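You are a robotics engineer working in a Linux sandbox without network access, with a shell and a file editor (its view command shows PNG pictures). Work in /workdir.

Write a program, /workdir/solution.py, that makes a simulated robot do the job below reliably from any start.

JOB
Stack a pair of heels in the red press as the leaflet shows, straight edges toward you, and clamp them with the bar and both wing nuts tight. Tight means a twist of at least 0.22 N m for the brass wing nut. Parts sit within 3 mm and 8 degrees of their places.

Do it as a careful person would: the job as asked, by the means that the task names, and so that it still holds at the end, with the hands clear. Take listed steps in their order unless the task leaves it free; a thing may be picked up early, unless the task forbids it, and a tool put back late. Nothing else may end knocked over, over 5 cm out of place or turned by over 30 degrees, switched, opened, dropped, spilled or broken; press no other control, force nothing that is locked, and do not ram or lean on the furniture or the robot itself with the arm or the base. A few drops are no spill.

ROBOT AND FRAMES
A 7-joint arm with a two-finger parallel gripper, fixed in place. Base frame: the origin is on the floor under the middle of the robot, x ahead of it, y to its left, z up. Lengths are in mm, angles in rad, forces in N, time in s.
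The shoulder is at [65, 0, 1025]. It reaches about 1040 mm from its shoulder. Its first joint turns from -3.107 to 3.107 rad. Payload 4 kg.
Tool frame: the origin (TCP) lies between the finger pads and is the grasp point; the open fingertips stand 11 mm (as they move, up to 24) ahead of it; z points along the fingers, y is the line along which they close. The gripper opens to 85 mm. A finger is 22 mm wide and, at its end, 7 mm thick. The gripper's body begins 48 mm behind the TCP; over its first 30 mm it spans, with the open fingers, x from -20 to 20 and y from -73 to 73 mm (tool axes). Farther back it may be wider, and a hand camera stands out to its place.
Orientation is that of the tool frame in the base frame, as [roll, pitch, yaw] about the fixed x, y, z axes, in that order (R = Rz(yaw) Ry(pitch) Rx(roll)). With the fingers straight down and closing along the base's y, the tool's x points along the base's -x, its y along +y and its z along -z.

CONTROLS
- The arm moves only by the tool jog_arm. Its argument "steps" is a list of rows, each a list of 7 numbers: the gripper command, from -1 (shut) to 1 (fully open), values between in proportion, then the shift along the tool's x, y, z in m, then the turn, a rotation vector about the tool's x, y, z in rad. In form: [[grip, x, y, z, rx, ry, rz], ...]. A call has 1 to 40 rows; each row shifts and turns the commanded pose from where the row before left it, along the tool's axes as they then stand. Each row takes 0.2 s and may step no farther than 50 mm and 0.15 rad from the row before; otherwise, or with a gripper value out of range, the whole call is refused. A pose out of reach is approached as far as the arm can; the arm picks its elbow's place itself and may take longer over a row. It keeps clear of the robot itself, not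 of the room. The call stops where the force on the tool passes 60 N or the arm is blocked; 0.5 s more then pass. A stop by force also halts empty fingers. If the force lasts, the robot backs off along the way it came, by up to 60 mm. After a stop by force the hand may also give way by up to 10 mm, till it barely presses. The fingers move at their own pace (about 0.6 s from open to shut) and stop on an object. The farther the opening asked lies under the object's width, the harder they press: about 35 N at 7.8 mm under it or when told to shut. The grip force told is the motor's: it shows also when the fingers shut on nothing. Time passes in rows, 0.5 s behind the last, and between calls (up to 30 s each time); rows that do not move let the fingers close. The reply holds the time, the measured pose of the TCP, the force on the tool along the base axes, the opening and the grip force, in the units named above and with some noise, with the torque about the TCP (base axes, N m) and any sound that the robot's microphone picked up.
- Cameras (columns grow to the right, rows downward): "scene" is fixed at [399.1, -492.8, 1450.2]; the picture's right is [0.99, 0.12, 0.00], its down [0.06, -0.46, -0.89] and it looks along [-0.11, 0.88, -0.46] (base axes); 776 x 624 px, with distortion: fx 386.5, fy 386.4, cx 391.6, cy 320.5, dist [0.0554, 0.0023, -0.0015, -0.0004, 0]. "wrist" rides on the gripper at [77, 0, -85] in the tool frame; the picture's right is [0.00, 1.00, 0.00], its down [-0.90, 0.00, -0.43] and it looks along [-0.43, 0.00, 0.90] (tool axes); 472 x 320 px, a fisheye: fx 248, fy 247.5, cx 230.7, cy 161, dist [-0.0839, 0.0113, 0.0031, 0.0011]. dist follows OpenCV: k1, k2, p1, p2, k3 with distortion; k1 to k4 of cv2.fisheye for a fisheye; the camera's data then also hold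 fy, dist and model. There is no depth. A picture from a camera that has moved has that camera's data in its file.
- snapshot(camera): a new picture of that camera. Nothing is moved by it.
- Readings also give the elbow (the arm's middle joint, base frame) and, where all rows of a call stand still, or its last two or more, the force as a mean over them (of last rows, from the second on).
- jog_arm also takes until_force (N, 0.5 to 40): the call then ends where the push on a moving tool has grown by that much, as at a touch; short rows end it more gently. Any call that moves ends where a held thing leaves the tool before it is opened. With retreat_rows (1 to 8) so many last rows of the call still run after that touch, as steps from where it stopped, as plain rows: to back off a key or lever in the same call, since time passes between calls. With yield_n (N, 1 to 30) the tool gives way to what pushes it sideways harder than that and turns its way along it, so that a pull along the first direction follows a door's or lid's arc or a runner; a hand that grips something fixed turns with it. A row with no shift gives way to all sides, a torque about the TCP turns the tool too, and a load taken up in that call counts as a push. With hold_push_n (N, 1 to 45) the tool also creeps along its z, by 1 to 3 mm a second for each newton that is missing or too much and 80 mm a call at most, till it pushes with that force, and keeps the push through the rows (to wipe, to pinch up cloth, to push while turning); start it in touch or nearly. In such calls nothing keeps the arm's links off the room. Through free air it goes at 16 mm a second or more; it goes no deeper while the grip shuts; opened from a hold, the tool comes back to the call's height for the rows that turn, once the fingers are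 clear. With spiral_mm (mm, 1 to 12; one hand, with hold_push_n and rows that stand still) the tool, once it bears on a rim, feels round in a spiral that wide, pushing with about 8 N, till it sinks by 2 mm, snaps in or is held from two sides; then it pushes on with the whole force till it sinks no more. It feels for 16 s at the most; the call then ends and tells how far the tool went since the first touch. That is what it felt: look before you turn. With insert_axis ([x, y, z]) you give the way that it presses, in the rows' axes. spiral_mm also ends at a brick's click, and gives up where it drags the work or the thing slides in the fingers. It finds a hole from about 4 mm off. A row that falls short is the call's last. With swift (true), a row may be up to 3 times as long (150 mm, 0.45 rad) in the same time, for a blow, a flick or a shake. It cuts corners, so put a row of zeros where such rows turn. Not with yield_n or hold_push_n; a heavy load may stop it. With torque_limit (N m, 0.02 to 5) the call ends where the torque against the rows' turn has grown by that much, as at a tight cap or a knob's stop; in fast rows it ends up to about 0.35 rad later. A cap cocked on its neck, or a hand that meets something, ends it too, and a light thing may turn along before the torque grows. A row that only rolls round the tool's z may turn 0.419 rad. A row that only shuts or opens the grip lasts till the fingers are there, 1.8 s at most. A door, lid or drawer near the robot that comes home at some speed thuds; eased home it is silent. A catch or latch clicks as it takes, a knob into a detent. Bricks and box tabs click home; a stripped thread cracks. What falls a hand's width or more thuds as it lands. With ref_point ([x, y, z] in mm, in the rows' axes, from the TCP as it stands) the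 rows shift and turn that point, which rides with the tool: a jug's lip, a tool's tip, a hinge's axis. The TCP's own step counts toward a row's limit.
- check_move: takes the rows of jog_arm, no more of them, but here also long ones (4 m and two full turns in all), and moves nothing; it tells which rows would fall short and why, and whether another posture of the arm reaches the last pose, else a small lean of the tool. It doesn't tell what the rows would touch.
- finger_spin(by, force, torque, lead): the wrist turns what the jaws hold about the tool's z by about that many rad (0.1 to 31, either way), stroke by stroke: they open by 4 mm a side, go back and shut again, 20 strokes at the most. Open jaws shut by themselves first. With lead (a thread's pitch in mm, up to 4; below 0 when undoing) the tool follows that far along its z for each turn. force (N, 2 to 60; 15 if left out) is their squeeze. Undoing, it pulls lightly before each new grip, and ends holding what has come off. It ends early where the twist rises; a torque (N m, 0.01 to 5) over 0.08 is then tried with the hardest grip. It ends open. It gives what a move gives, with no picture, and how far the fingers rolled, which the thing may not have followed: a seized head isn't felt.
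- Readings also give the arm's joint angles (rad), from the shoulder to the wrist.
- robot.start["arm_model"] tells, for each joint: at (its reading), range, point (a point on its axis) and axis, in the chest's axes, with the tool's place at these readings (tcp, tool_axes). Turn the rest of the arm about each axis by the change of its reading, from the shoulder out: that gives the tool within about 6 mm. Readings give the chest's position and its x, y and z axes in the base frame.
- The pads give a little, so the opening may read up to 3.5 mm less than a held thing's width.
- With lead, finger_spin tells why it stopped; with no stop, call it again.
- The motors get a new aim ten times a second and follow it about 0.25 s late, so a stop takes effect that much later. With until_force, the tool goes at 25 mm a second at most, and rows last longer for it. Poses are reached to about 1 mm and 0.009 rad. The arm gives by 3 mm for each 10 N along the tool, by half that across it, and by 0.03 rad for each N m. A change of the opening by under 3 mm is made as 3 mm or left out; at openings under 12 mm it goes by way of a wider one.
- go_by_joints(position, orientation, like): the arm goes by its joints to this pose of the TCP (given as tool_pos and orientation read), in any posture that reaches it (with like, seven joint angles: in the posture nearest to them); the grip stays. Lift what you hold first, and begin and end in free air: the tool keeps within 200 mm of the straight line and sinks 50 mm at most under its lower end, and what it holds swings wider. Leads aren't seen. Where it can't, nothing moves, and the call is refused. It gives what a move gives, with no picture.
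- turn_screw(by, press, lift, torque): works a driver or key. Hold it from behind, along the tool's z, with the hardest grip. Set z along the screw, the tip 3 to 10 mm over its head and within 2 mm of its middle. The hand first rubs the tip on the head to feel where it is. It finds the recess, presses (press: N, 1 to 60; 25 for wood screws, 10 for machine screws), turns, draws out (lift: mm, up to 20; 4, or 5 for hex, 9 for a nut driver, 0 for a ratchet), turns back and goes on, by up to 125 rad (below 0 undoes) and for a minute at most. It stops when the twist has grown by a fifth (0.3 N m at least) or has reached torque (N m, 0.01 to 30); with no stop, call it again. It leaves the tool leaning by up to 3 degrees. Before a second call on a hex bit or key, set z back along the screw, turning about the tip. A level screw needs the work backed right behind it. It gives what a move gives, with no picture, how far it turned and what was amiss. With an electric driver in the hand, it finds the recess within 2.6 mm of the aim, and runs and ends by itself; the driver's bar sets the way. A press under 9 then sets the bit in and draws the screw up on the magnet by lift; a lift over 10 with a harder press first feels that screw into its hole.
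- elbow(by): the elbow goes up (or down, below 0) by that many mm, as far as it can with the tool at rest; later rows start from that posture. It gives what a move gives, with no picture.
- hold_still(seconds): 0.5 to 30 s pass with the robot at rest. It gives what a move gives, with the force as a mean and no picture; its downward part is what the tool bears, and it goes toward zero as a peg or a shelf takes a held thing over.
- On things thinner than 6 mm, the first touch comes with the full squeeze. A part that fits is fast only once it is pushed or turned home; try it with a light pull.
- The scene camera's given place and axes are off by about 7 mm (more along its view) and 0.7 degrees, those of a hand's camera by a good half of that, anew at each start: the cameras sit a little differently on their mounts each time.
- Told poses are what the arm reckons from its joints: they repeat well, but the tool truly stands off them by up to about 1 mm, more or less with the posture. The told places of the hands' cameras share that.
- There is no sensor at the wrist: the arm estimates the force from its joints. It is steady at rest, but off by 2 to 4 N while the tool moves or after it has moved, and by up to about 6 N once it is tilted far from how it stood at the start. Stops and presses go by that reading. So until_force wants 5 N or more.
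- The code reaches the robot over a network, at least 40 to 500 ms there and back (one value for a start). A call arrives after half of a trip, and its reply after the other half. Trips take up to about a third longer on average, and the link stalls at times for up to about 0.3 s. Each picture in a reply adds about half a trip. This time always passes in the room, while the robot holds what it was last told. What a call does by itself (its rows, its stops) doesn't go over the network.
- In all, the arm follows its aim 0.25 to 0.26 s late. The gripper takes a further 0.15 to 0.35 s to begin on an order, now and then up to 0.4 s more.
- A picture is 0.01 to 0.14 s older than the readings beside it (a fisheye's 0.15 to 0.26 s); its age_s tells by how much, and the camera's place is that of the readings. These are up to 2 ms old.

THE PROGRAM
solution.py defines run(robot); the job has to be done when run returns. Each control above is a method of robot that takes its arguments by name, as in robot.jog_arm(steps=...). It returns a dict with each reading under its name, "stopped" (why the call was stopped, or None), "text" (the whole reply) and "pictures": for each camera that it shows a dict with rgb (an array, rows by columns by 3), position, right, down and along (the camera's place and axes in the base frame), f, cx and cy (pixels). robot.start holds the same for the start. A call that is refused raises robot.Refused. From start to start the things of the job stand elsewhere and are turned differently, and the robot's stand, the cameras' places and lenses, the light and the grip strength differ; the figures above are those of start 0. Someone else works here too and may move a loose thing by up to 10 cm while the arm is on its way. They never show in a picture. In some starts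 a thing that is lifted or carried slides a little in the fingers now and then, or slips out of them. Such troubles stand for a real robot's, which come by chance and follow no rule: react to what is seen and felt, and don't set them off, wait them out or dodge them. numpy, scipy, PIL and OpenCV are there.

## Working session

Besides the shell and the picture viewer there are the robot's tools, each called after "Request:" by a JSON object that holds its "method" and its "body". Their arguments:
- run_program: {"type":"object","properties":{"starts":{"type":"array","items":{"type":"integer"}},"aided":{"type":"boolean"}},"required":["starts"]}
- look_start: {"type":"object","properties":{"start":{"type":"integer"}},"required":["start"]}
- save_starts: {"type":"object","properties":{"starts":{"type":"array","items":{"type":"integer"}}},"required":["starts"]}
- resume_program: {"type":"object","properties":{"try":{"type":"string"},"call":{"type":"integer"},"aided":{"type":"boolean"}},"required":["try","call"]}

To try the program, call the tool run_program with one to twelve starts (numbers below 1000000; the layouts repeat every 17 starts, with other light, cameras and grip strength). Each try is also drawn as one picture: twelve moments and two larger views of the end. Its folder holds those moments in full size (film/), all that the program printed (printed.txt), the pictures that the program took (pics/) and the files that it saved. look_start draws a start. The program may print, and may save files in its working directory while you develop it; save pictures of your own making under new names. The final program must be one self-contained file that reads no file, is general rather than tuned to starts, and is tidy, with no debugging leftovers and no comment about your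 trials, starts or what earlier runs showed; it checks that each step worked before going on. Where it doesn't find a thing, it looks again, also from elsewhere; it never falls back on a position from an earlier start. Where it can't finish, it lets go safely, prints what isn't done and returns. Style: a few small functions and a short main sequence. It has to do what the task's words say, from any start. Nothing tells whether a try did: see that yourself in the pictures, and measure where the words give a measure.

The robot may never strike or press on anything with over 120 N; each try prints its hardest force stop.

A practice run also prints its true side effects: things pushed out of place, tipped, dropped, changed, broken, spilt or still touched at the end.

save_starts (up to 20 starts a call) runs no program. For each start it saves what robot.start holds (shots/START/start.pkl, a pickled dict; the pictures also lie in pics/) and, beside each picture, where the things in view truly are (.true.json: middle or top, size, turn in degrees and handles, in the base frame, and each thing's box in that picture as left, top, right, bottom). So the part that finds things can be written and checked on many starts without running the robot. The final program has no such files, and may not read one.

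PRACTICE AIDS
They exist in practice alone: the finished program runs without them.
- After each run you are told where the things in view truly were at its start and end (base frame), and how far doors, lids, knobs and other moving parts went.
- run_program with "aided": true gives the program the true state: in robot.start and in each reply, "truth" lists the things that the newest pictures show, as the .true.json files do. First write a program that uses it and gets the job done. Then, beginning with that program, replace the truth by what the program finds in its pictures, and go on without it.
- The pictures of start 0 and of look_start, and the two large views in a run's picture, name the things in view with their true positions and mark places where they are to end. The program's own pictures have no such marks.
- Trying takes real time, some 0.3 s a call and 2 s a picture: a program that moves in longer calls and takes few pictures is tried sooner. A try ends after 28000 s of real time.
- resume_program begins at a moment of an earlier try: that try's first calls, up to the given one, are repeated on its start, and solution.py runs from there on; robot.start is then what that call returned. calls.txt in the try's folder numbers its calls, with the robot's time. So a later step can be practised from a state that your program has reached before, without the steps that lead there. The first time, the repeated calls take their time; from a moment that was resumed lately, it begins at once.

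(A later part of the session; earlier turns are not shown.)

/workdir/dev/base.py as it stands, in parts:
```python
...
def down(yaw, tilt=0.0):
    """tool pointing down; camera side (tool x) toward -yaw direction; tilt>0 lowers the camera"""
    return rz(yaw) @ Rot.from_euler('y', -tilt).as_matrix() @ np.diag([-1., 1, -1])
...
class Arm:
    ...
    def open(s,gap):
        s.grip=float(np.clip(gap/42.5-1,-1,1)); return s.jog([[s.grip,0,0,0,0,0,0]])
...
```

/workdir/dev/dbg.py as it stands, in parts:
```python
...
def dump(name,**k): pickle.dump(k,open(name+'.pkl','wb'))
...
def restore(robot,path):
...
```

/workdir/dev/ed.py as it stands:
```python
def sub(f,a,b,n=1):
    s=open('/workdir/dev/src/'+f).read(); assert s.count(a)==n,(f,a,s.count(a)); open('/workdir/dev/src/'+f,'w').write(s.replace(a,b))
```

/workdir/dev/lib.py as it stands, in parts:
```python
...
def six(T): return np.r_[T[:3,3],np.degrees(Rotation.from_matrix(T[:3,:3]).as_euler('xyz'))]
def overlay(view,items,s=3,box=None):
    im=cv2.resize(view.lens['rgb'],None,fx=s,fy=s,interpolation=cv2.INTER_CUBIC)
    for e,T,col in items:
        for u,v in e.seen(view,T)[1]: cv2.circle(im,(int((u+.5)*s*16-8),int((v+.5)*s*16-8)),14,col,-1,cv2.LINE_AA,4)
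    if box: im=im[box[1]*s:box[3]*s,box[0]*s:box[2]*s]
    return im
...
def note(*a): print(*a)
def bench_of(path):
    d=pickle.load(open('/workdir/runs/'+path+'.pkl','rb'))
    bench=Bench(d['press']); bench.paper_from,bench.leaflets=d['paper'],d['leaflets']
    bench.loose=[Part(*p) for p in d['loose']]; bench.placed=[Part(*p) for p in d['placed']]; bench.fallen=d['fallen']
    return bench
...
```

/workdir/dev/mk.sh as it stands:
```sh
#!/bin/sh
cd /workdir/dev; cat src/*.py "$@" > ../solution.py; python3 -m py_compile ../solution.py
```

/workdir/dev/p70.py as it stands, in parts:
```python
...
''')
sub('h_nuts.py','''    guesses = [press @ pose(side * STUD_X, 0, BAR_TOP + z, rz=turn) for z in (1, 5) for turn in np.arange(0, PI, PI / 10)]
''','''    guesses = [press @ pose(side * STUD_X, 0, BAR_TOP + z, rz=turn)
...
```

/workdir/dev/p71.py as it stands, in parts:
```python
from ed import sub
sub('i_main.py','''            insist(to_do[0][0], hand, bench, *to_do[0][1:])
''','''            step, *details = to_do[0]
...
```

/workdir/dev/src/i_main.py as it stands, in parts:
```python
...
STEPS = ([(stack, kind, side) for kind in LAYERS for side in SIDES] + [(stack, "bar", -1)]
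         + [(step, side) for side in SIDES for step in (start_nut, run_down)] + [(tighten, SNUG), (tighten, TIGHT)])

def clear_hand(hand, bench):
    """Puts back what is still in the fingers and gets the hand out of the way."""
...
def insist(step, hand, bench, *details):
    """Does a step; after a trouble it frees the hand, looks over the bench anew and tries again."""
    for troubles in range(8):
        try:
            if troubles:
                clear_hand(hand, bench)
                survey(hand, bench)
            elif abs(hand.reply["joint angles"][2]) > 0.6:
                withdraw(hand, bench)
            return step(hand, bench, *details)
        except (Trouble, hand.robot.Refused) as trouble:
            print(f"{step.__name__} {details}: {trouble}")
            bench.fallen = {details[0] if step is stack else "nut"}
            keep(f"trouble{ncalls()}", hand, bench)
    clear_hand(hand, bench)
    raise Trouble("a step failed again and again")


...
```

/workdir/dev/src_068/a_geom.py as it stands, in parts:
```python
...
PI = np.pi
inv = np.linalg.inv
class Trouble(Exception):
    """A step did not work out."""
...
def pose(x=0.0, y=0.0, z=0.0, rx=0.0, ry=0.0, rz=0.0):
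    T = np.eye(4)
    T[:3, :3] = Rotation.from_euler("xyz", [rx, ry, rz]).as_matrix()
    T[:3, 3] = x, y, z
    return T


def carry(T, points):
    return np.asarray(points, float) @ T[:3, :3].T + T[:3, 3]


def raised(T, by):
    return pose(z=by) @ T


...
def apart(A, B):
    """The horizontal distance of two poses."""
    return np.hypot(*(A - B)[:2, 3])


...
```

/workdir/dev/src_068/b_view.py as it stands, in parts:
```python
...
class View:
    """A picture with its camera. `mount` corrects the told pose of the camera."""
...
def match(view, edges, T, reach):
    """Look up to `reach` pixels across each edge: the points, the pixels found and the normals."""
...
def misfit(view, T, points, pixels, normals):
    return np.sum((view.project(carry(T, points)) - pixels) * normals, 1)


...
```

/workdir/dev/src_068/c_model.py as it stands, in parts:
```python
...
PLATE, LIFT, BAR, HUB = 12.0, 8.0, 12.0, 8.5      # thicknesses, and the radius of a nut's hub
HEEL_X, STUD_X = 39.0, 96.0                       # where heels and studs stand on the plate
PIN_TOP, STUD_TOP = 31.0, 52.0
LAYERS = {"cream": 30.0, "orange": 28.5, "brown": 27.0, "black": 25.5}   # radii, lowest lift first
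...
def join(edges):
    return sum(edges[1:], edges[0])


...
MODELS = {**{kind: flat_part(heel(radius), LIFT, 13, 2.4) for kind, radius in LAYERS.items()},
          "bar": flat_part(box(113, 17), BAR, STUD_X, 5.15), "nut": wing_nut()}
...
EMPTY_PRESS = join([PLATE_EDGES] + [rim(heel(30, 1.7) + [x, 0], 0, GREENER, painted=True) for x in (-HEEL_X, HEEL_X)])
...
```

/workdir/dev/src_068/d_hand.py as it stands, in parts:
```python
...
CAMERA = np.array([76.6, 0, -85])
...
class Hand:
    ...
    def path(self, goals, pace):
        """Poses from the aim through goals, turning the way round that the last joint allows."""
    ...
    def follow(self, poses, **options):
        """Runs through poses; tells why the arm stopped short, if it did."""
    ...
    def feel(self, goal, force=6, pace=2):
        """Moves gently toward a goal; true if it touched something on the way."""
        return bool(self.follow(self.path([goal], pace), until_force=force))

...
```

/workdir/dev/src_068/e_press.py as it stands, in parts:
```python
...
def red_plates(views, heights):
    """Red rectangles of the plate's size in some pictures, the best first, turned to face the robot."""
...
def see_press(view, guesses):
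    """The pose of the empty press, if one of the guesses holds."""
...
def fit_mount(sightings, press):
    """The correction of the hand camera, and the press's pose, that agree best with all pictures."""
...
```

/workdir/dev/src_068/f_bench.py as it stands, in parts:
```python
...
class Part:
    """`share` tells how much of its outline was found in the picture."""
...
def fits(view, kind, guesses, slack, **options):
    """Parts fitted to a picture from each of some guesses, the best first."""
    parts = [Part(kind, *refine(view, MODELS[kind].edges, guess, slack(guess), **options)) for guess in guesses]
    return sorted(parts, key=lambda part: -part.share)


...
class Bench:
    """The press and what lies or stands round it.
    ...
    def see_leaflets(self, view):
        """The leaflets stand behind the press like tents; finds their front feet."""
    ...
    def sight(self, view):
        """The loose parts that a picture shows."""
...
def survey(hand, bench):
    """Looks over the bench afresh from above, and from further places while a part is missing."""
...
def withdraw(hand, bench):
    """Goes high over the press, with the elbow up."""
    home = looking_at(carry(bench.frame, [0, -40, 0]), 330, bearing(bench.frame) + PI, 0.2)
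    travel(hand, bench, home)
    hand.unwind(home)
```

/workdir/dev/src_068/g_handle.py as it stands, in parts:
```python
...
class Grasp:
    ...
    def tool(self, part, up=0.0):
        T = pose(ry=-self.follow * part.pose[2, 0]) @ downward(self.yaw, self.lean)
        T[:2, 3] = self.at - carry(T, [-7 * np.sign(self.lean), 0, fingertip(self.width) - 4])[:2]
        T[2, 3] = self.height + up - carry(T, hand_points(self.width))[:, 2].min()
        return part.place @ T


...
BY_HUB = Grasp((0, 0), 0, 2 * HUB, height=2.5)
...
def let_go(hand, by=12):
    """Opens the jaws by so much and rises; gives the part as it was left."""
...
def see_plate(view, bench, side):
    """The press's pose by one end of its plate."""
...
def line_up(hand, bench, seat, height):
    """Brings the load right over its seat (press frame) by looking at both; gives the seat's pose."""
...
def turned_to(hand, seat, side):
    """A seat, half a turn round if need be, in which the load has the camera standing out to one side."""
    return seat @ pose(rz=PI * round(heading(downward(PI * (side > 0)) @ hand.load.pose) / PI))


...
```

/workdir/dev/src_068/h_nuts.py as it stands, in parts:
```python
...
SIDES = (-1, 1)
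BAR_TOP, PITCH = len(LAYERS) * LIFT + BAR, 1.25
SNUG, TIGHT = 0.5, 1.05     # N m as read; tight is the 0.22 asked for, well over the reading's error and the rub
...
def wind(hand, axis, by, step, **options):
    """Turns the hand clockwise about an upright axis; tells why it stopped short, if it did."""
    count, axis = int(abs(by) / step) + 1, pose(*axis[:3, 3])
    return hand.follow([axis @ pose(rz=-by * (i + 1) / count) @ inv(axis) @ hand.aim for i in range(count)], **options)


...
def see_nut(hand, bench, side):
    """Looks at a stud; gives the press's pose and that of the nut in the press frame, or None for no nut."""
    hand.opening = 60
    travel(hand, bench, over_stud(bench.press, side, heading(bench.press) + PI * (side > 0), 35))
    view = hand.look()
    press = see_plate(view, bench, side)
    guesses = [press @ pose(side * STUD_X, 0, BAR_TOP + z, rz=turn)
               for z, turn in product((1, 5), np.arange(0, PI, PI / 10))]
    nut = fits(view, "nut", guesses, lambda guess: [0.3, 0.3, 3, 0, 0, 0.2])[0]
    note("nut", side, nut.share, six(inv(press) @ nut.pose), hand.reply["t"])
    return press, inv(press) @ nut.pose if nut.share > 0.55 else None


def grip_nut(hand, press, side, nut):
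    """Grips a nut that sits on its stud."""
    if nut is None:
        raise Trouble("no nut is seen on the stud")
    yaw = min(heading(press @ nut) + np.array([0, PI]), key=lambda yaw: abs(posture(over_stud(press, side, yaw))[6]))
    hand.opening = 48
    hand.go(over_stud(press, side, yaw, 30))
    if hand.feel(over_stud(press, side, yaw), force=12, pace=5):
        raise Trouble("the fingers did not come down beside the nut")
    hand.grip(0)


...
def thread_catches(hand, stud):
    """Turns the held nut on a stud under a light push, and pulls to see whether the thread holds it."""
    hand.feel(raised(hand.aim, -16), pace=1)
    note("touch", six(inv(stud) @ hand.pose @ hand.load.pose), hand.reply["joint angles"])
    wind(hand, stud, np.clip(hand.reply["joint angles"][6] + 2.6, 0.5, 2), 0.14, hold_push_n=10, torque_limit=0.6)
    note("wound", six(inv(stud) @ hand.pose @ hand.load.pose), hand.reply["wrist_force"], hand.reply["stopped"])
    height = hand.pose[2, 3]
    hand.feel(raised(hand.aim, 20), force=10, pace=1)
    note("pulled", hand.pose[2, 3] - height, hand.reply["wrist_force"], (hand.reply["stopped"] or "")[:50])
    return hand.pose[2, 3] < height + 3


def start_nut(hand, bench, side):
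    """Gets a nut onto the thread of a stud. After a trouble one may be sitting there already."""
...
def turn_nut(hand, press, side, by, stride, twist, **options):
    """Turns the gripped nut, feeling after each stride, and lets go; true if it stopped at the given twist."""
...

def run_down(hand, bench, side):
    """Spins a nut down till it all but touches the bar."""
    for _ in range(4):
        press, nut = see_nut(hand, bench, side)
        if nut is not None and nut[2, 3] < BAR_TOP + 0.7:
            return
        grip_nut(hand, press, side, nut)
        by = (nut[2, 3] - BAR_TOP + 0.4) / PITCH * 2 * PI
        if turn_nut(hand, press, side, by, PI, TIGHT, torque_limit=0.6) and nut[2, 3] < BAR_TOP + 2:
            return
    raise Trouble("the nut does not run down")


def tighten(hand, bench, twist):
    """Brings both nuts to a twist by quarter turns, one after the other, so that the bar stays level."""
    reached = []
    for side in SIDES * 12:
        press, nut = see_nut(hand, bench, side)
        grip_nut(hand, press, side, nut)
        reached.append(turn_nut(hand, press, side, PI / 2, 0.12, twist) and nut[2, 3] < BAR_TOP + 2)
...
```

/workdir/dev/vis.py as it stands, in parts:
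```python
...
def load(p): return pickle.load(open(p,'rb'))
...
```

```bash
cd /workdir/runs/068_start1043; ls; tail -150 calls.txt | cut -c1-150 | awk 'NR<75'; ls pics | grep png | tail -50 | tr '\n' ' '; cat pics/$(ls pics | grep json | tail -1)
```

```text
calls.txt
film
film.png
pics
printed.txt
solution.py
464 906.8 s jog_arm
465 908.0 s jog_arm
466 908.2 s snapshot
467 910.1 s jog_arm
468 911.5 s jog_arm
469 916.1 s jog_arm
470 917.6 s go_by_joints
471 918.5 s jog_arm
472 921.5 s jog_arm
473 922.7 s jog_arm
474 923.1 s snapshot
475 927.1 s jog_arm
476 929.0 s jog_arm
477 929.3 s snapshot
478 933.6 s jog_arm
479 934.8 s jog_arm
480 935.1 s snapshot
481 938.5 s jog_arm
482 939.7 s jog_arm
483 939.9 s snapshot
484 947.4 s jog_arm
485 948.5 s jog_arm
486 948.8 s snapshot
487 950.8 s jog_arm
488 952.3 s jog_arm
489 956.9 s jog_arm
490 958.8 s go_by_joints
491 959.7 s jog_arm
492 962.7 s jog_arm
493 963.8 s jog_arm
494 964.1 s snapshot
495 968.1 s jog_arm
496 970.0 s jog_arm
497 970.3 s snapshot
498 974.6 s jog_arm
499 975.7 s jog_arm
500 976.0 s snapshot
501 979.4 s jog_arm
502 980.6 s jog_arm
503 980.9 s snapshot
504 988.4 s jog_arm
505 989.5 s jog_arm
506 989.8 s snapshot
507 991.7 s jog_arm
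508 992.9 s jog_arm
509 997.4 s jog_arm
510 999.3 s go_by_joints
511 1000.3 s jog_arm
512 1003.2 s jog_arm
513 1004.4 s jog_arm
514 1004.7 s snapshot
515 1008.8 s jog_arm
516 1010.7 s jog_arm
517 1011.0 s snapshot
518 1016.1 s jog_arm
519 1018.1 s jog_arm
520 1018.3 s snapshot
521 1021.7 s jog_arm
522 1022.9 s jog_arm
523 1023.3 s snapshot
524 1030.8 s jog_arm
525 1032.0 s jog_arm
526 1032.2 s snapshot
527 1034.2 s jog_arm
528 1035.7 s jog_arm
529 1040.5 s jog_arm
530 1042.3 s go_by_joints
531 1043.3 s jog_arm
532 1046.3 s jog_arm
533 1047.4 s jog_arm
534 1047.7 s snapshot
535 1051.7 s jog_arm
536 1053.6 s jog_arm
537 1053.9 s snapshot
441_wrist.png 444_wrist.png 448_wrist.png 453_wrist.png 462_wrist.png 466_wrist.png 471_wrist.png 482_wrist.png 486_wrist.png 494_wrist.png 497_wrist.png 500_wrist.png 503_wrist.png 507_wrist.png 518_wrist.png 526_wrist.png 530_wrist.png 533_wrist.png 536_wrist.png 539_wrist.png 547_wrist.png 550_wrist.png 553_wrist.png 557_wrist.png 560_wrist.png 568_wrist.png 571_wrist.png 574_wrist.png 577_wrist.png 581_wrist.png 589_wrist.png 592_wrist.png 595_wrist.png 598_wrist.png 601_wrist.png 610_wrist.png 613_wrist.png 616_wrist.png 619_wrist.png 622_wrist.png 630_wrist.png 633_wrist.png 637_wrist.png 640_wrist.png 643_wrist.png 651_wrist.png 654_wrist.png 657_wrist.png 660_wrist.png 663_wrist.png {"position": [555.3, 175.3, 943.6], "right": [-0.7057, -0.7085, -0.0026], "down": [-0.6402, 0.6359, 0.4312], "along": [-0.3038, 0.306, -0.9022], "f": 248.0, "cx": 230.7, "cy": 161.0, "fy": 247.5, "dist": [-0.0839, 0.0113, 0.0031, 0.0011], "model": "fisheye", "age_s": 0.232}
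```

```bash
cd /workdir/runs/068_start1043; grep -n snapshot calls.txt | tail -52 | awk '{print $1,$2}' | tr '\n' ';'; python3 - <<'E'
import cv2,numpy as np,glob
fs=sorted(glob.glob('pics/*_wrist.png'))
sel=[fs[i] for i in (-46,-45,-44,-43,-42,-41,-36,-1)]
print(sel)
ims=[cv2.imread(f) for f in sel]
cv2.imwrite('/tmp/a.png',np.vstack([np.hstack(ims[:4]),np.hstack(ims[4:])]))
E
```

```text
325:325 606.9;389:389 742.4;392:392 750.5;395:395 772.2;399:399 778.1;404:404 784.8;412:412 806.4;416:416 812.4;421:421 818.8;431:431 844.8;435:435 850.2;443:443 866.5;446:446 869.8;449:449 873.1;452:452 876.5;455:455 880.0;466:466 908.2;474:474 923.1;477:477 929.3;480:480 935.1;483:483 939.9;486:486 948.8;494:494 964.1;497:497 970.3;500:500 976.0;503:503 980.9;506:506 989.8;514:514 1004.7;517:517 1011.0;520:520 1018.3;523:523 1023.3;526:526 1032.2;534:534 1047.7;537:537 1053.9;540:540 1061.2;543:543 1065.9;546:546 1075.2;554:554 1090.5;557:557 1096.0;560:560 1102.4;563:563 1107.1;566:566 1116.0;574:574 1131.2;577:577 1136.8;580:580 1144.1;583:583 1148.9;586:586 1158.1;594:594 1173.1;597:597 1179.5;600:600 1185.4;603:603 1190.4;606:606 1199.5;['pics/462_wrist.png', 'pics/466_wrist.png', 'pics/471_wrist.png', 'pics/482_wrist.png', 'pics/486_wrist.png', 'pics/494_wrist.png', 'pics/518_wrist.png', 'pics/663_wrist.png']
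```

View /tmp/a.png

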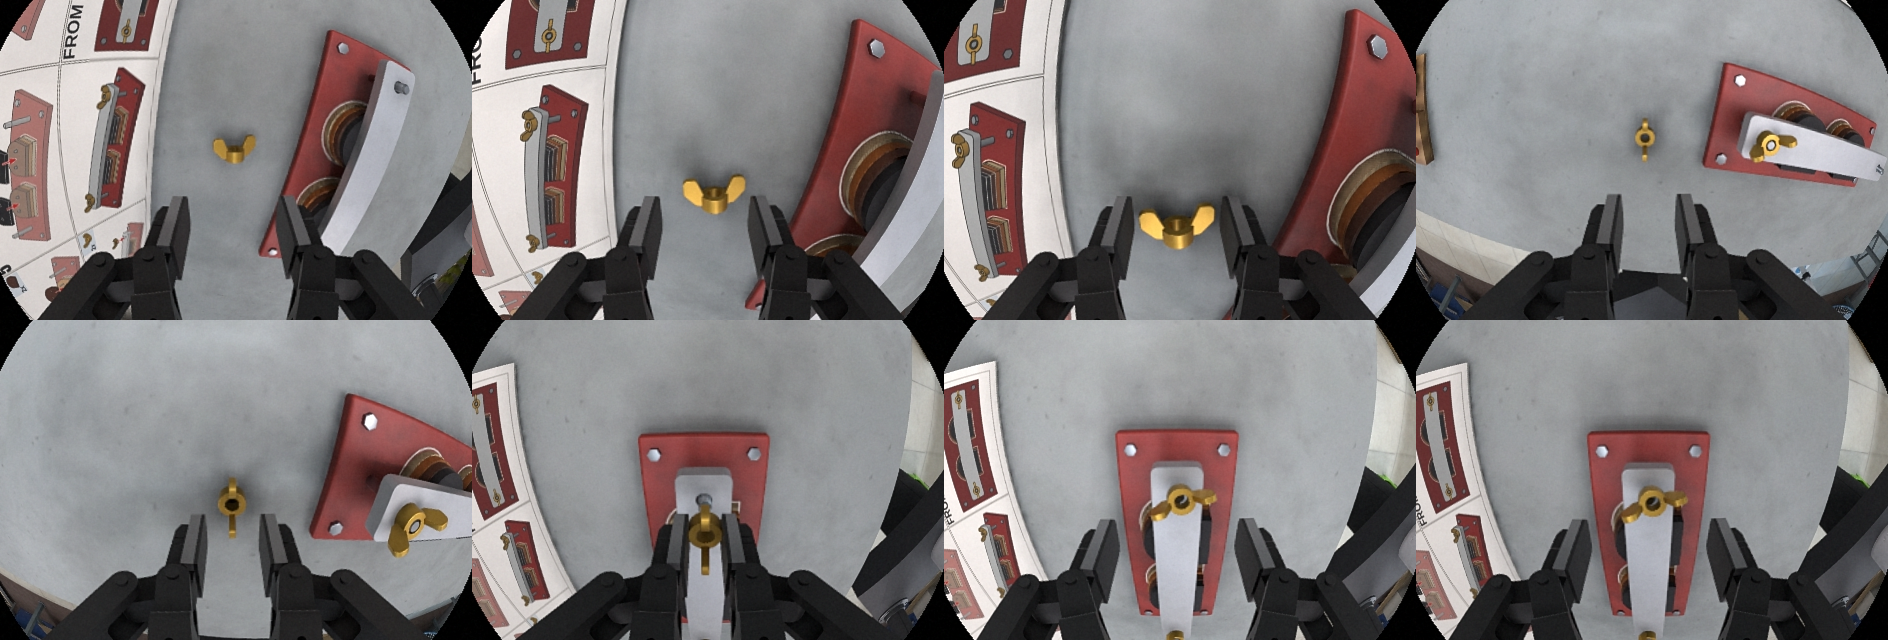

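```bash
cd /workdir/runs/068_start1043; sed -n 436,468p calls.txt | tr '\n' ';'; python3 - <<'E'
import cv2,numpy as np,glob,json
ims=[]
for n in (494,497,500,503,507,518,539,663):
    im=cv2.imread(f'pics/{n}_wrist.png'); j=json.load(open(f'pics/{n}_wrist.json')); print(n,j['position'],j['right'],j['along'])
    ims.append(cv2.resize(im[135:255,175:295],None,fx=4,fy=4,interpolation=cv2.INTER_CUBIC))
cv2.imwrite('/tmp/a.png',np.vstack([np.hstack(ims[:4]),np.hstack(ims[4:])]))
E
```

```text
436 851.4 s jog_arm;437 854.4 s jog_arm;438 855.4 s jog_arm;439 856.8 s jog_arm;440 863.7 s jog_arm;441 865.1 s jog_arm;442 866.3 s jog_arm;443 866.5 s snapshot;444 868.4 s jog_arm;445 869.5 s jog_arm;446 869.8 s snapshot;447 871.7 s jog_arm;448 872.8 s jog_arm;449 873.1 s snapshot;450 875.2 s jog_arm;451 876.3 s jog_arm;452 876.5 s snapshot;453 878.6 s jog_arm;454 879.7 s jog_arm;455 880.0 s snapshot;456 883.6 s jog_arm;457 886.9 s jog_arm;458 888.2 s jog_arm;459 889.8 s jog_arm;460 891.0 s jog_arm;461 898.7 s jog_arm;462 899.8 s go_by_joints;463 900.8 s jog_arm;464 906.8 s jog_arm;465 908.0 s jog_arm;466 908.2 s snapshot;467 910.1 s jog_arm;468 911.5 s jog_arm;494 [553.9, 176.3, 930.3] [-0.7095, -0.7047, 0.0002] [-0.304, 0.3057, -0.9022]
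497 [556.3, 175.5, 922.1] [-0.7033, -0.7109, 0.0004] [-0.3069, 0.3031, -0.9022]
500 [555.6, 176.8, 921.6] [-0.7033, -0.7109, 0.0002] [-0.3068, 0.3033, -0.9022]
503 [555.0, 176.3, 921.8] [-0.6971, -0.717, 0.0006] [-0.3097, 0.3003, -0.9022]
507 [556.3, 175.7, 922.1] [-0.7032, -0.711, 0.001] [-0.3075, 0.3028, -0.9021]
518 [555.6, 176.7, 944.2] [-0.7032, -0.711, -0.0004] [-0.3057, 0.3029, -0.9027]
539 [555.6, 175.8, 944.5] [-0.7043, -0.7099, -0.0009] [-0.3042, 0.3029, -0.9032]
663 [555.3, 175.3, 943.6] [-0.7057, -0.7085, -0.0026] [-0.3038, 0.306, -0.9022]
```

View /tmp/a.png

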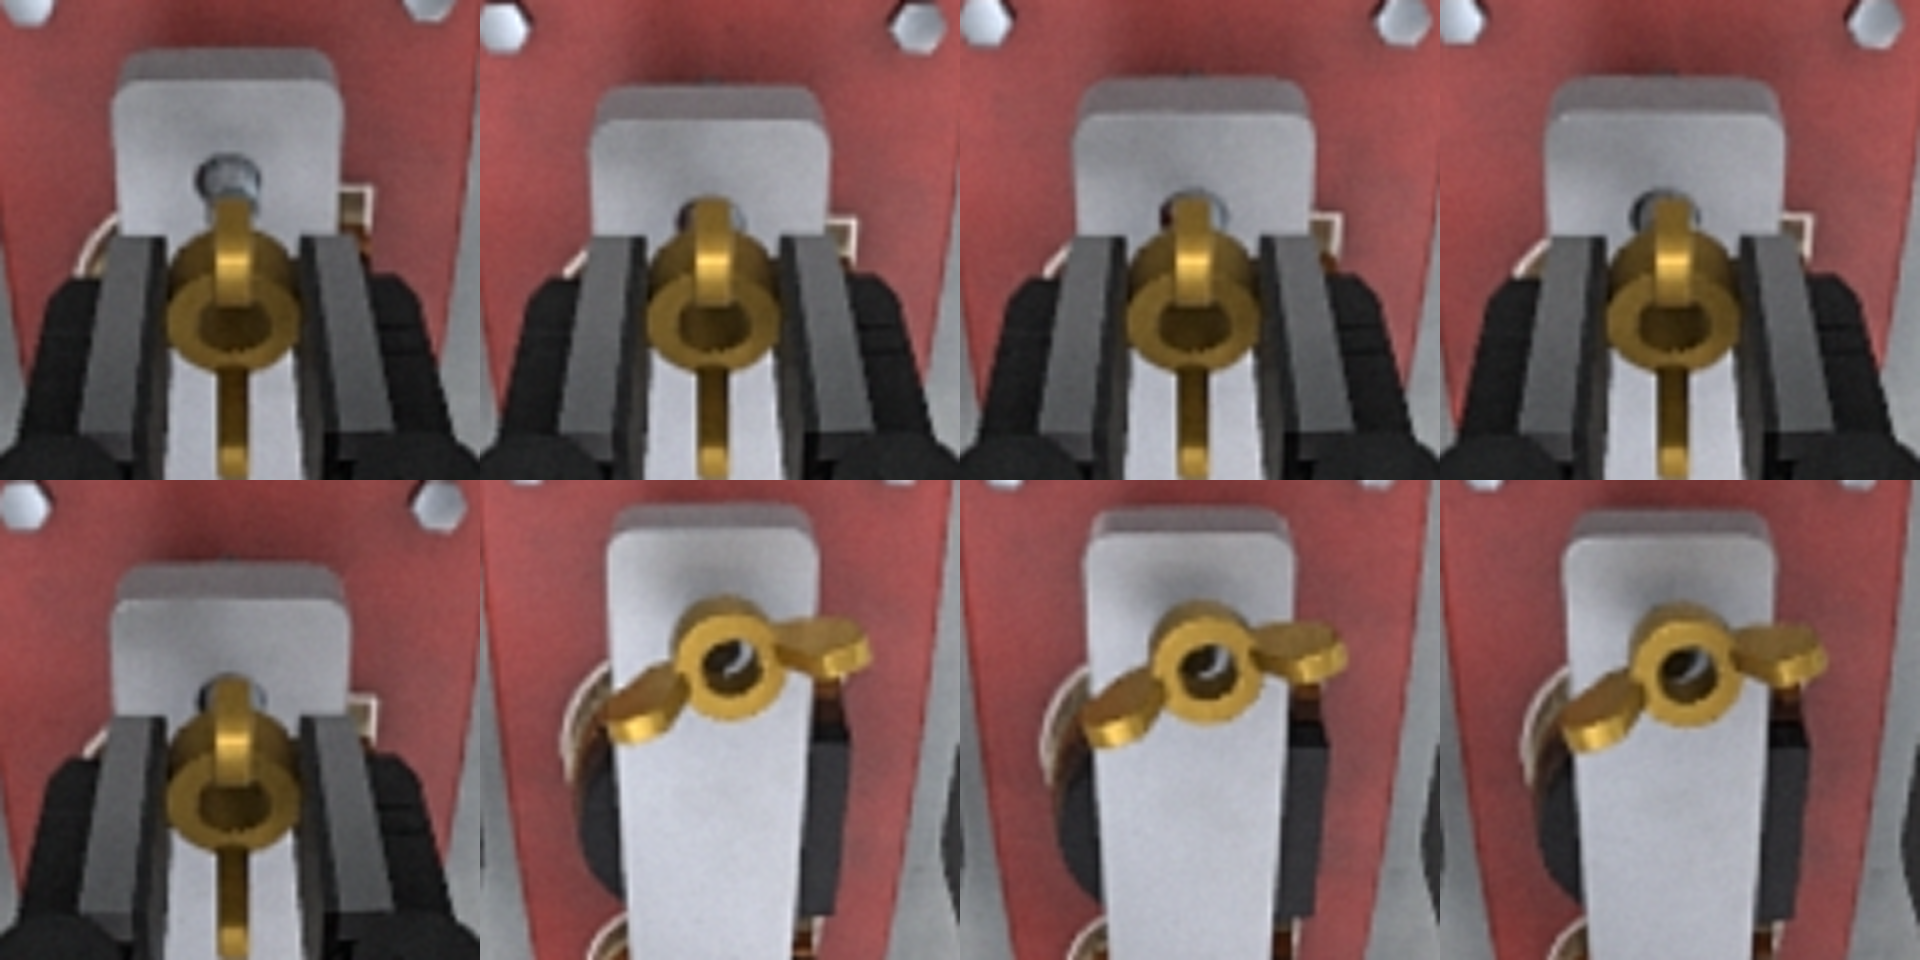

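```bash
cd /workdir/runs; for d in 064_* 066_*; do grep -A2 -h "^touch" $d/notes.txt | grep -v "^--" | awk '/^touch/{t=$0; sub(/\] \[.*/,"]",t)} /^wound/{w=$0} /^pulled/{print t, "|", w, "|", $0}' | sed 's/  */ /g; s/stopped in //; s/: the force.*//' | cut -c1-200; done; for d in 064_* 066_*; do grep -h -B0 "^nut " $d/notes.txt | awk '{print $6}' | head -0; done
```

```text
touch [-0.19 -0.76 6.71 -0.27 0.05 -0.27] | wound [ -0.33 0.68 6.21 -0.14 0.27 -114.86] [-1.0, -2.3, 8.3] None | pulled 0.0 [-0.2, -0.2, 0.9] row 11
touch [ 0.57 0.3 6.81 -0.18 -0.15 0.06] | wound [ -0.56 -0.88 6.1 -0.3 -0.03 -114.42] [0.3, -1.9, 9.3] None | pulled 0.1 [1.9, 0.0, -1.4] row 12
touch [-0.22 0.02 7.07 0.07 -0.03 0.08] | wound [ 0.34 0.48 6.47 0.07 -0.27 -90.79] [-3.9, 0.1, 8.9] None | pulled 0.1 [-2.1, 1.4, -4.2] row 11
touch [ 0.21 -0.25 7.03 0.21 0.04 -0.14] | wound [ -0.84 -0.37 6.53 0.33 0.03 -114.56] [-0.8, -3.1, 11.0] None | pulled 0.0 [-0.1, -0.6, 1.1] row 11
touch [0.46 0.12 7.16 0.13 0. 0.34] | wound [ 0.19 -0.22 6.86 0. -0.22 -69.45] [-2.7, -2.5, 8.6] None | pulled 0.0 [1.0, -2.1, 0.0] row 11
touch [ 0.07 -0.17 7.44 -0.23 0.09 -0.1 ] | wound [ 0.17 0.79 4.23 -0.33 0.25 -114.7 ] [-0.3, -0.4, 7.8] None | pulled 0.0 [0.2, 0.9, 0.9] row 11
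touch [-0.29 -0.31 6.7 0.31 0.08 0.2 ] | wound [ -0.47 0.15 6.2 0.42 0.66 -73.31] [-1.9, -3.3, 9.7] None | pulled 0.0 [0.6, -1.0, -2.6] row 11
touch [ 0.52 0.12 6.83 -0.17 0.12 -0.17] | wound [ 0.5 -1.03 6.43 -0.05 0.28 -114.65] [-5.5, -0.2, 8.2] None | pulled 0.0 [-4.3, -0.1, -2.6] row 10
touch [ 0.13 0.3 6.61 -0.18 0.2 0.12] | wound [ 0. 0.16 6.31 -0.07 0.2 -70.46] [-4.2, -0.1, 10.8] None | pulled 0.0 [-2.2, -0.5, 0.8] row 10
touch [ 0.21 -0.35 9.69 -0.38 0.01 0.06] | wound [ -0.05 -1.01 6.89 0.14 0.12 -114.75] [-4.0, -4.9, 8.8] None | pulled 0.0 [-2.4, -2.3, -2.8] row 11
touch [-0.42 0.17 7.23 0.18 0.04 -0.18] | wound [ -0.85 0.75 6.93 0.28 -0.14 -83.43] [-2.3, -2.5, 11.0] None | pulled 0.0 [0.3, -2.2, 1.6] row 11
touch [ 0.06 0.15 7.1 0.2 0.15 -0.02] | wound [ -0.85 -0.3 6.4 0.2 0.27 -114.21] [-1.9, -3.9, 8.5] None | pulled 0.0 [-0.4, -0.2, -0.5] row 14
touch [ 0.6 0.16 6.66 0.15 -0.43 0.13] | wound [ 0.19 -0.15 6.46 0.15 -0.66 -76.99] [-1.7, -3.9, 8.4] None | pulled 0.0 [0.3, -2.6, -1.7] row 12
touch [-0.41 -0.01 6.99 0.01 -0.26 0.15] | wound [ -0.27 0.11 6.49 0.23 0.08 -114.27] [-3.5, 0.2, 9.2] None | pulled 0.1 [-2.6, 2.0, 3.0] row 10
touch [ 0.13 0.19 6.57 0.12 0.27 -0.02] | wound [ -0.43 -0.32 6.28 -0. 0.1 -75.48] [-2.1, 1.9, 7.8] None | pulled 0.0 [-1.3, 2.9, 0.8] row 10
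touch [-0.05 0.11 6.56 0.04 0.32 0.35] | wound [ -0.6 -0.66 4.25 0.17 0.33 -114.36] [-1.5, -4.7, 8.8] None | pulled 0.0 [1.0, -1.2, -0.3] row 13
touch [-0.47 -0.1 6.69 0.1 0.01 -0.82] | wound [ 0.03 0.27 6.2 0.16 0.3 -76.97] [-1.8, -2.7, 9.4] None | pulled 0.1 [0.3, -1.0, -0.4] row 12
touch [-0.05 -0.08 7.78 -0.02 -0.13 -0.26] | wound [ -0.77 0.69 7.08 -0.24 -0.41 -114.56] [-4.3, -5.3, 8.5] None | pulled 0.1 [-4.1, -5.2, -2.2] row 11
touch [ 0.01 -0.05 6.95 -0.2 0.08 0.03] | wound [ -0.29 0.2 6.45 -0.32 0.08 -80.07] [-2.6, -4.1, 8.6] None | pulled 0.1 [-0.2, -2.2, 1.1] row 12
touch [ 0.25 -0.28 7.26 -0.35 0.1 0.47] | wound [ 0.55 0.06 6.96 -0.23 0.17 -114.12] [-4.0, -2.5, 9.7] None | pulled 0.0 [-2.6, 1.2, -0.1] row 13
touch [ 0.32 -0.13 6.62 0.26 -0.09 0.55] | wound [ 0.31 -0.55 6.42 0.21 -0.26 -63.05] [-3.9, -2.2, 10.9] None | pulled 0.0 [-2.1, 0.0, -0.2] row 12
touch [ 0.29 0.35 7.07 -0.01 -0.04 -0.29] | wound [ 0.15 -0.51 6.27 -0. 0.02 -114.71] [0.1, 0.9, 8.4] None | pulled 0.1 [1.1, 2.7, 0.0] row 12
touch [ 0.46 0.09 6.51 -0.04 -0.01 0.17] | wound [ 0.58 -1.01 6.11 -0.15 -0.41 -96.15] [-1.2, 1.3, 8.6] None | pulled 0.0 [1.3, 1.8, -1.4] row 11
touch [ 0.14 0.38 7.43 -0.03 -0.18 -0.06] | wound [ -0.53 0.24 7.03 -0.16 0.09 -114.25] [-3.9, 1.0, 8.0] None | pulled 0.1 [-2.9, 3.8, 0.2] row 11
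touch [ 0.09 -0.02 6.89 -0.24 0.13 -0.32] | wound [ 0.36 -0.32 6.69 -0.25 0.12 -86.09] [-3.8, -1.3, 9.3] None | pulled 0.0 [-1.6, -0.6, -0.4] row 10
touch [ 0.01 -0.16 6.7 -0.07 -0.07 0.39] | wound [ -0.55 -0.23 6.2 -0.07 -0.17 -114.09] [0.9, -2.8, 9.4] None | pulled 0.0 [1.5, -0.2, -1.0] row 12
touch [ 0.36 -0.38 6.08 -0.01 0.24 0.27] | wound [ -0.25 -0.47 5.58 0.17 0.07 -85.62] [0.2, -0.1, 10.0] None | pulled 0.0 [2.6, 0.0, 0.0] row 12
touch [ 0.56 -0.23 8.62 0.05 -0.26 -0.03] | wound [ -0.33 0.68 6.12 -0.22 -0.25 -114.62] [-5.2, -1.0, 10.1] None | pulled 0.0 [-2.8, 0.5, 1.2] row 11
touch [-0.1 -0.06 6.82 0.16 0.04 0.11] | wound [ -0.03 -0.1 6.13 0.18 0.17 -95.4 ] [-3.7, -0.9, 9.9] None | pulled 0.1 [-1.5, -0.2, -0.8] row 11
touch [-0.43 -0.06 7.65 0.21 0.01 0.63] | wound [ 0.54 0.11 7.35 0.09 0. -113.9 ] [-2.2, -3.8, 8.7] None | pulled 0.0 [-2.4, -1.6, -3.3] row 13
touch [-0.28 0.15 6.76 -0.08 0.07 0.24] | wound [ -0.48 -0.34 6.45 -0.14 -0.23 -75.39] [-1.3, -1.8, 8.3] None | pulled 0.0 [-0.3, -0.1, 0.8] row 13
touch [ 0.43 0.31 6.8 0.15 0.41 -0.1 ] | wound [ -0.63 -1.32 6.4 0.15 0.4 -114.4 ] [-2.5, 0.0, 9.6] None | pulled 0.0 [-0.3, 1.2, 1.0] row 10
touch [ 0.71 -0.32 8.11 0.24 -0.28 0.5 ] | wound [ 0.52 -0.51 5.42 0.35 -0.39 -93.3 ] [-1.0, 3.9, 7.5] None | pulled 0.0 [1.9, 2.2, 0.3] row 9
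touch [-0.09 -0.16 6.84 0.12 -0.11 -0.25] | wound [ 0.43 0.25 6.33 0.02 -0.27 -114.84] [0.8, -2.9, 9.3] None | pulled 0.0 [2.0, 0.3, -1.1] row 12
touch [-0.16 -0.12 6.45 0.72 -0.38 -0.51] | wound [ 0.08 -0.05 6.55 0.61 -0.27 -73.56] [-3.0, -3.1, 9.3] None | pulled 0.1 [-0.9, -1.6, -3.2] row 12
touch [ 0.13 0.5 7.47 -0.42 -0.21 -0.14] | wound [ 0.25 -0.47 6.97 -0.83 0.02 -114.68] [-1.6, -3.5, 9.1] None | pulled 0.0 [0.0, -1.1, -1.1] row 11
touch [ 0.45 0.18 6.58 -0.03 0.4 0.17] | wound [ 0.11 -0.42 6.28 -0.03 0.23 -86.8 ] [-2.5, -2.9, 9.7] None | pulled 0.1 [0.5, -1.4, -0.7] row 11
touch [ 0.23 0.17 6.7 -0.17 0.13 -0.83] | wound [ 0.16 -0.21 6.21 -0.28 0.54 -115.42] [0.1, -3.8, 8.4] None | pulled 0.0 [0.6, -1.2, -1.4] row 12
touch [ 0.25 0.3 6.98 0.41 -0.91 -0.23] | wound [ -0.02 -0.2 6.58 0.18 -0.9 -70.36] [-0.3, -1.9, 9.1] None | pulled 0.0 [0.2, -0.3, 0.7] row 12
touch [-0.67 -0.19 6.63 -0.3 0.08 0.27] | wound [ 0.67 1.08 6.22 -0.08 -0.04 -114.73] [-2.7, -2.8, 9.5] None | pulled 0.0 [-1.4, -0.4, -0.5] row 11
touch [-0.21 0.19 6.61 0.67 -0.11 0.02] | wound [ 0.18 -0.07 5.91 0.38 -0.13 -67.81] [-4.3, -4.4, 9.3] None | pulled 0.0 [-1.1, -3.5, -1.6] row 11
touch [ 0.18 0.06 7.24 0.29 -0.3 0.36] | wound [ -0.32 -0.94 6.75 0.01 -0.42 -113.77] [-1.3, 0.2, 9.2] None | pulled 0.0 [1.0, 1.4, -1.8] row 11
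touch [-0.23 -0.15 7.03 -0.01 -0.01 0.17] | wound [ -0.53 0.75 6.83 0.04 -0.12 -89.79] [-0.5, 0.6, 8.4] None | pulled 0.0 [1.3, -0.3, -1.3] row 10
touch [ 0.48 0.12 7.15 -0.34 0.02 0.39] | wound [ -0.01 -1.02 6.55 0.05 0.19 -114.43] [-1.9, -5.5, 8.0] None | pulled 0.0 [0.5, -3.3, -1.2] row 11
touch [ 0.04 -0.45 8.78 0.11 0.32 -0.13] | wound [ -0.04 0.34 5.29 0.17 0.16 -95.13] [-1.4, -1.6, 9.5] None | pulled 0.1 [0.8, -0.7, -1.4] row 11
touch [-0.57 0.08 8.5 0. -0.09 -0.3 ] | wound [ 0.99 0.52 4.2 0.01 0.21 -114.37] [-3.2, -6.5, 12.6] None | pulled 0.1 [-1.8, -0.1, 0.1] row 3
touch [ 0.36 0.14 8.82 0.24 0.07 -0.08] | wound [ 0.35 0.23 3.33 0.12 0.18 -73.71] [-3.2, -1.8, 8.3] None | pulled 0.0 [-0.7, 0.4, -3.4] row 13
```

Request:
{"method": "save_starts", "body": {"starts": [1043]}}

```text
shots/1043: start.pkl, pics/000_scene.true.json, pics/000_wrist.true.json
```

```bash
cd /workdir/dev; grep -h -A3 "^pulled" ../runs/06[46]_*/notes.txt | grep "^nut" | sed 's/\[/[ /' | awk '{print $7}' | sort -n | tr '\n' ' '; cat > t52.py <<'E'
from lib import *
from PIL import Image
run='/workdir/runs/068_start1043'
st=pickle.load(open('/workdir/shots/1043/start.pkl','rb'))
offset=st['pictures']['wrist']['position']-carry(pose(*st['tool_pos'],*st['orientation']),CAMERA)
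def pic(f):
    d=json.load(open(f[:-4]+'.json')); d['rgb']=np.array(Image.open(f).convert('RGB')); return d
fs=[f for f in sorted(glob.glob(run+'/pics/*_wrist.png'))]
print([os.path.basename(f)[:3] for f in fs[:18]])
fs=[f for f in fs if not f.endswith('000_wrist.png')]
v=View(pic(fs[0]),offset); press=see_press(v,red_plates([v],750+np.arange(-80,81,20))[:4])
mount=np.eye(4); S=[]
for f in fs[1:10]:
    view=View(pic(f),offset,mount); seen=see_press(view,[press])
    if seen is not None:
        found=match(view,EMPTY_PRESS,seen,1.5); S.append((view,[x[abs(misfit(view,seen,*found))<0.8] for x in found])); mount,press=fit_mount(S,press)
print(len(S),six(mount),six(press))
b=Bench(press)
for f in fs[11:13]: b.see_leaflets(View(pic(f),offset,mount))
placed=[(k,press@pose(s*HEEL_X,0,i*LIFT)) for i,k in enumerate(LAYERS) for s in SIDES]+[('bar',press@pose(z=32)),('nut',press@pose(-STUD_X,0,BAR_TOP,rz=0.5))]
pickle.dump(dict(mount=mount,offset=offset,opening=60,press=press,paper=b.paper_from,leaflets=b.leaflets,loose=[],placed=placed,fallen={'nut'}),open(run+'/state_perched.pkl','wb'))
ims=[]
for n in (518,539,663):
    view=View(pic(f'{run}/pics/{n}_wrist.png'),offset,mount); P=see_plate(view,b,1)
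    for zs,slack in (((1,5),[.3,.3,3,0,0,.2]),((8,),[3,3,3,.15,.15,.2])):
        g=[P@pose(STUD_X,0,BAR_TOP+z,rz=t) for z,t in product(zs,np.arange(0,PI,PI/10))]
        nut=fits(view,'nut',g,lambda _:slack)[0]; print(n,round(nut.share,2),six(inv(P)@nut.pose))
    ims.append(overlay(view,[(MODELS['nut'].edges,nut.pose,(0,255,0))],s=6,box=(190,140,290,230)))
cv2.imwrite('/tmp/a.png',np.hstack(ims)[...,::-1])
E
python3 t52.py
```

```text
49.97 50. 50.05 50.13 50.14 50.14 50.16 50.17 50.2 50.21 50.21 50.21 50.27 50.27 50.28 50.29 50.3 50.3 50.31 50.31 50.32 50.33 50.33 50.35 50.35 50.37 50.38 50.38 50.38 50.4 50.42 50.46 50.46 50.48 50.5 50.51 50.51 50.52 50.56 50.57 50.62 50.63 50.68 50.68 50.69 50.71 50.75 ['000', '005', '009', '012', '016', '020', '023', '027', '031', '035', '038', '046', '050', '054', '058', '062', '067', '077']
9 [-0.78 -1.28  5.53 -0.16  0.02  0.16] [433.3  298.65 753.49   0.     0.   -44.81]
518 0.26 [ 96.02  -0.22  49.62   0.    -0.   113.86]
518 0.44 [ 96.62  -1.94  51.47   4.08  -5.66 134.34]
539 0.29 [ 95.96  -0.18  49.13  -0.    -0.   114.53]
539 0.67 [ 96.45  -1.63  51.39   6.95  -6.37 107.8 ]
663 0.32 [ 95.94  -0.18  49.02   0.     0.   114.  ]
663 0.88 [ 96.38  -1.43  51.27   6.97  -7.07 107.02]
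```

View /tmp/a.png

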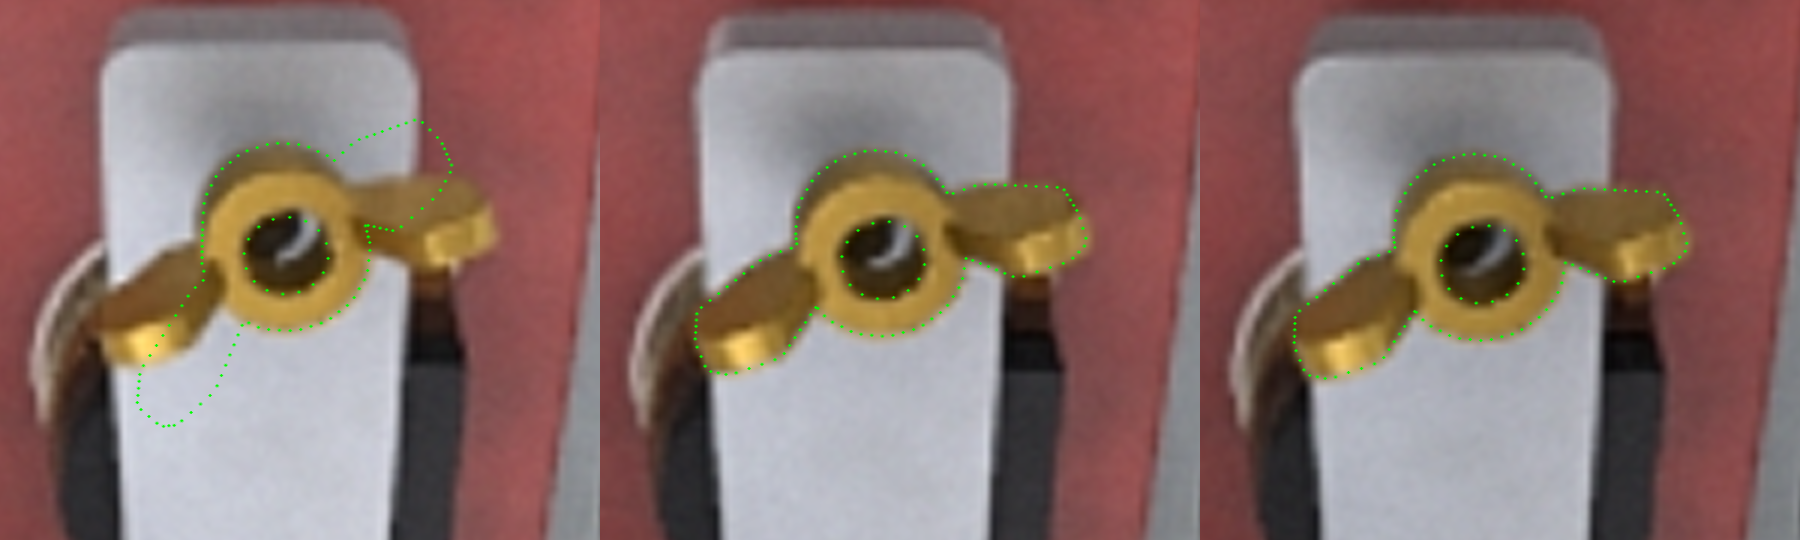

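```bash
cd /workdir/dev; cat > p72.py <<'E'
from ed import sub
sub('h_nuts.py','''    height = hand.pose[2, 3]
    hand.feel(raised(hand.aim, 20), force=10, pace=1)
''','''    hand.follow([raised(hand.aim, 3)])      # takes the push off, or its fading would be felt as a pull
    note("eased", hand.reply["wrist_force"])
    height = hand.pose[2, 3]
    hand.feel(raised(hand.aim, 17), force=10, pace=1)
''')
sub('h_nuts.py','''    else:
        grip_nut(hand, press, side, nut)
        stud, hand.load, hand.taken_at = press @ seat, Part("nut", inv(hand.pose) @ press @ nut), hand.pose
        bench.loose = [part for part in bench.loose if apart(part.place, stud) > 30]
    for _ in range(3):
        if thread_catches(hand, stud):
            bench.placed.append(let_go(hand, 30))
            return
''','''    else:
        stud = press @ seat
        bench.loose = [part for part in bench.loose if apart(part.place, stud) > 30]
        if nut[2, 3] < STUD_TOP - 3:
            return
        grip_nut(hand, press, side, nut)
        hand.load, hand.taken_at = Part("nut", inv(hand.pose) @ press @ nut), hand.pose
    for _ in range(3):
        if thread_catches(hand, stud):
            let_go(hand, 30)
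            return
''')
sub('h_nuts.py','''def run_down(hand, bench, side):
    """Spins a nut down till it all but touches the bar."""
    for _ in range(4):
        press, nut = see_nut(hand, bench, side)
        if nut is not None and nut[2, 3] < BAR_TOP + 0.7:
            return
        grip_nut(hand, press, side, nut)
        by = (nut[2, 3] - BAR_TOP + 0.4) / PITCH * 2 * PI
        if turn_nut(hand, press, side, by, PI, TIGHT, torque_limit=0.6) and nut[2, 3] < BAR_TOP + 2:
            return
    raise Trouble("the nut does not run down")
''','''def run_down(hand, bench, side):
    """Spins a nut down till it all but touches the bar; gives its pose."""
    for _ in range(4):
        press, nut = see_nut(hand, bench, side)
        if nut is not None and nut[2, 3] < BAR_TOP + 0.7:
            return press @ nut
        grip_nut(hand, press, side, nut)
        by = (nut[2, 3] - BAR_TOP + 0.4) / PITCH * 2 * PI
        if turn_nut(hand, press, side, by, PI, TIGHT, torque_limit=0.6) and nut[2, 3] < BAR_TOP + 2:
            return press @ nut
    raise Trouble("the nut does not run down")


def screw_on(hand, bench, side):
    """Puts a nut on a stud. It counts as a loose part till it has been seen to run down."""
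    start_nut(hand, bench, side)
    keep_elbow_up(hand, bench)
    bench.placed.append(Part("nut", run_down(hand, bench, side)))
''')
sub('h_nuts.py','''    """Looks at a stud; gives the press's pose and that of the nut in the press frame, or None for no nut."""''',
 '''    """Gives the press's pose and, in its frame, that of the nut on a stud: None unless one sits there squarely."""''')
sub('h_nuts.py','raise Trouble("no nut is seen on the stud")','raise Trouble("no nut sits squarely on the stud")')
sub('i_main.py','''         + [(step, side) for side in SIDES for step in (start_nut, run_down)] + [(tighten, SNUG), (tighten, TIGHT)])''',
'''         + [(screw_on, side) for side in SIDES] + [(tighten, SNUG), (tighten, TIGHT)])''')
sub('i_main.py','''            elif abs(hand.reply["joint angles"][2]) > 0.6:
                withdraw(hand, bench)
''','''            else:
                keep_elbow_up(hand, bench)
''')
open('src/f_bench.py','a').write('''

def keep_elbow_up(hand, bench):
    if abs(hand.reply["joint angles"][2]) > 0.6:
        withdraw(hand, bench)
''')
E
PYTHONPATH=. python3 p72.py; tail -14 src/f_bench.py; cat > t53.py <<'E'
from lib import *
from PIL import Image
run='/workdir/runs/068_start1043'
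d=pickle.load(open(run+'/state_perched.pkl','rb')); b=bench_of('068_start1043/state_perched')
def pic(f):
    d=json.load(open(f[:-4]+'.json')); d['rgb']=np.array(Image.open(f).convert('RGB')); return d
for n in (526,530,533,536,539,547,550,553,557,560):
    v=View(pic(f'{run}/pics/{n}_wrist.png'),d['offset'],d['mount'])
    print(n,[(p.kind,round(p.share,2),six(inv(b.press)@p.pose).round(1).tolist()) for p in b.sight(v)])
E
python3 t53.py
```

```text
        if bench.take_stock(sightings) and i >= 3:
            break


def withdraw(hand, bench):
    """Goes high over the press, with the elbow up."""
    home = looking_at(carry(bench.frame, [0, -40, 0]), 330, bearing(bench.frame) + PI, 0.2)
    travel(hand, bench, home)
    hand.unwind(home)


def keep_elbow_up(hand, bench):
    if abs(hand.reply["joint angles"][2]) > 0.6:
        withdraw(hand, bench)
526 [('nut', np.float64(1.0), [98.4, -0.3, 51.9, 78.2, 0.7, 97.3])]
530 [('nut', np.float64(1.0), [100.4, -0.8, 51.1, 71.6, 32.4, 58.5])]
533 [('nut', np.float64(0.72), [90.8, -15.6, 21.4, 136.9, -22.8, -72.8])]
536 [('nut', np.float64(0.83), [95.6, 0.2, 47.0, 4.9, -4.4, 107.0])]
539 []
547 [('nut', np.float64(0.99), [99.9, -0.0, 50.7, 77.0, -1.8, 100.1])]
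550 [('nut', np.float64(1.01), [102.7, -1.6, 48.7, 71.9, 32.1, 57.7])]
553 [('nut', np.float64(0.6), [83.5, -23.3, 7.5, 37.9, 5.3, 127.1])]
557 [('nut', np.float64(0.84), [95.4, 0.2, 46.6, 5.1, -3.2, 107.7])]
560 []
```

```bash
cd /workdir/dev; cat > e29.py <<'E'

def run(robot):
    hand,bench=restore(robot,'068_start1043/state_perched')
    if hand.gap<25:
        seat=pose(STUD_X,0,BAR_TOP); hand.opening=0; hand.taken_at=hand.pose
        n=Part('nut',np.eye(4)); hand.load=Part('nut',inv(BY_HUB.tool(n)))
        print('force',hand.reply['wrist_force'],six(inv(bench.press@seat)@hand.pose@hand.load.pose))
        stud=bench.press@seat
        hand.follow([raised(hand.aim,3)]); print('eased',hand.reply['wrist_force']); h=hand.pose[2,3]
        hand.feel(raised(hand.aim,17),force=10,pace=1); print('pulled',hand.pose[2,3]-h,hand.reply['stopped'])
        for _ in range(2):
            stud=line_up(hand,bench,turned_to(hand,seat,1),STUD_TOP)
            wind(hand,stud,hand.reply["joint angles"][6]-1.5,0.14)
            if thread_catches(hand,stud): let_go(hand,30); break
        keep_elbow_up(hand,bench); run_down(hand,bench,1)
    else:
        clear_hand(hand,bench); survey(hand,bench)
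        insist(screw_on,hand,bench,1)
    print(''.join(l[:150].rstrip()+'\n' for l in open('notes.txt')))
E
./mk.sh dbg.py e29.py
```

```text
(no output)
```

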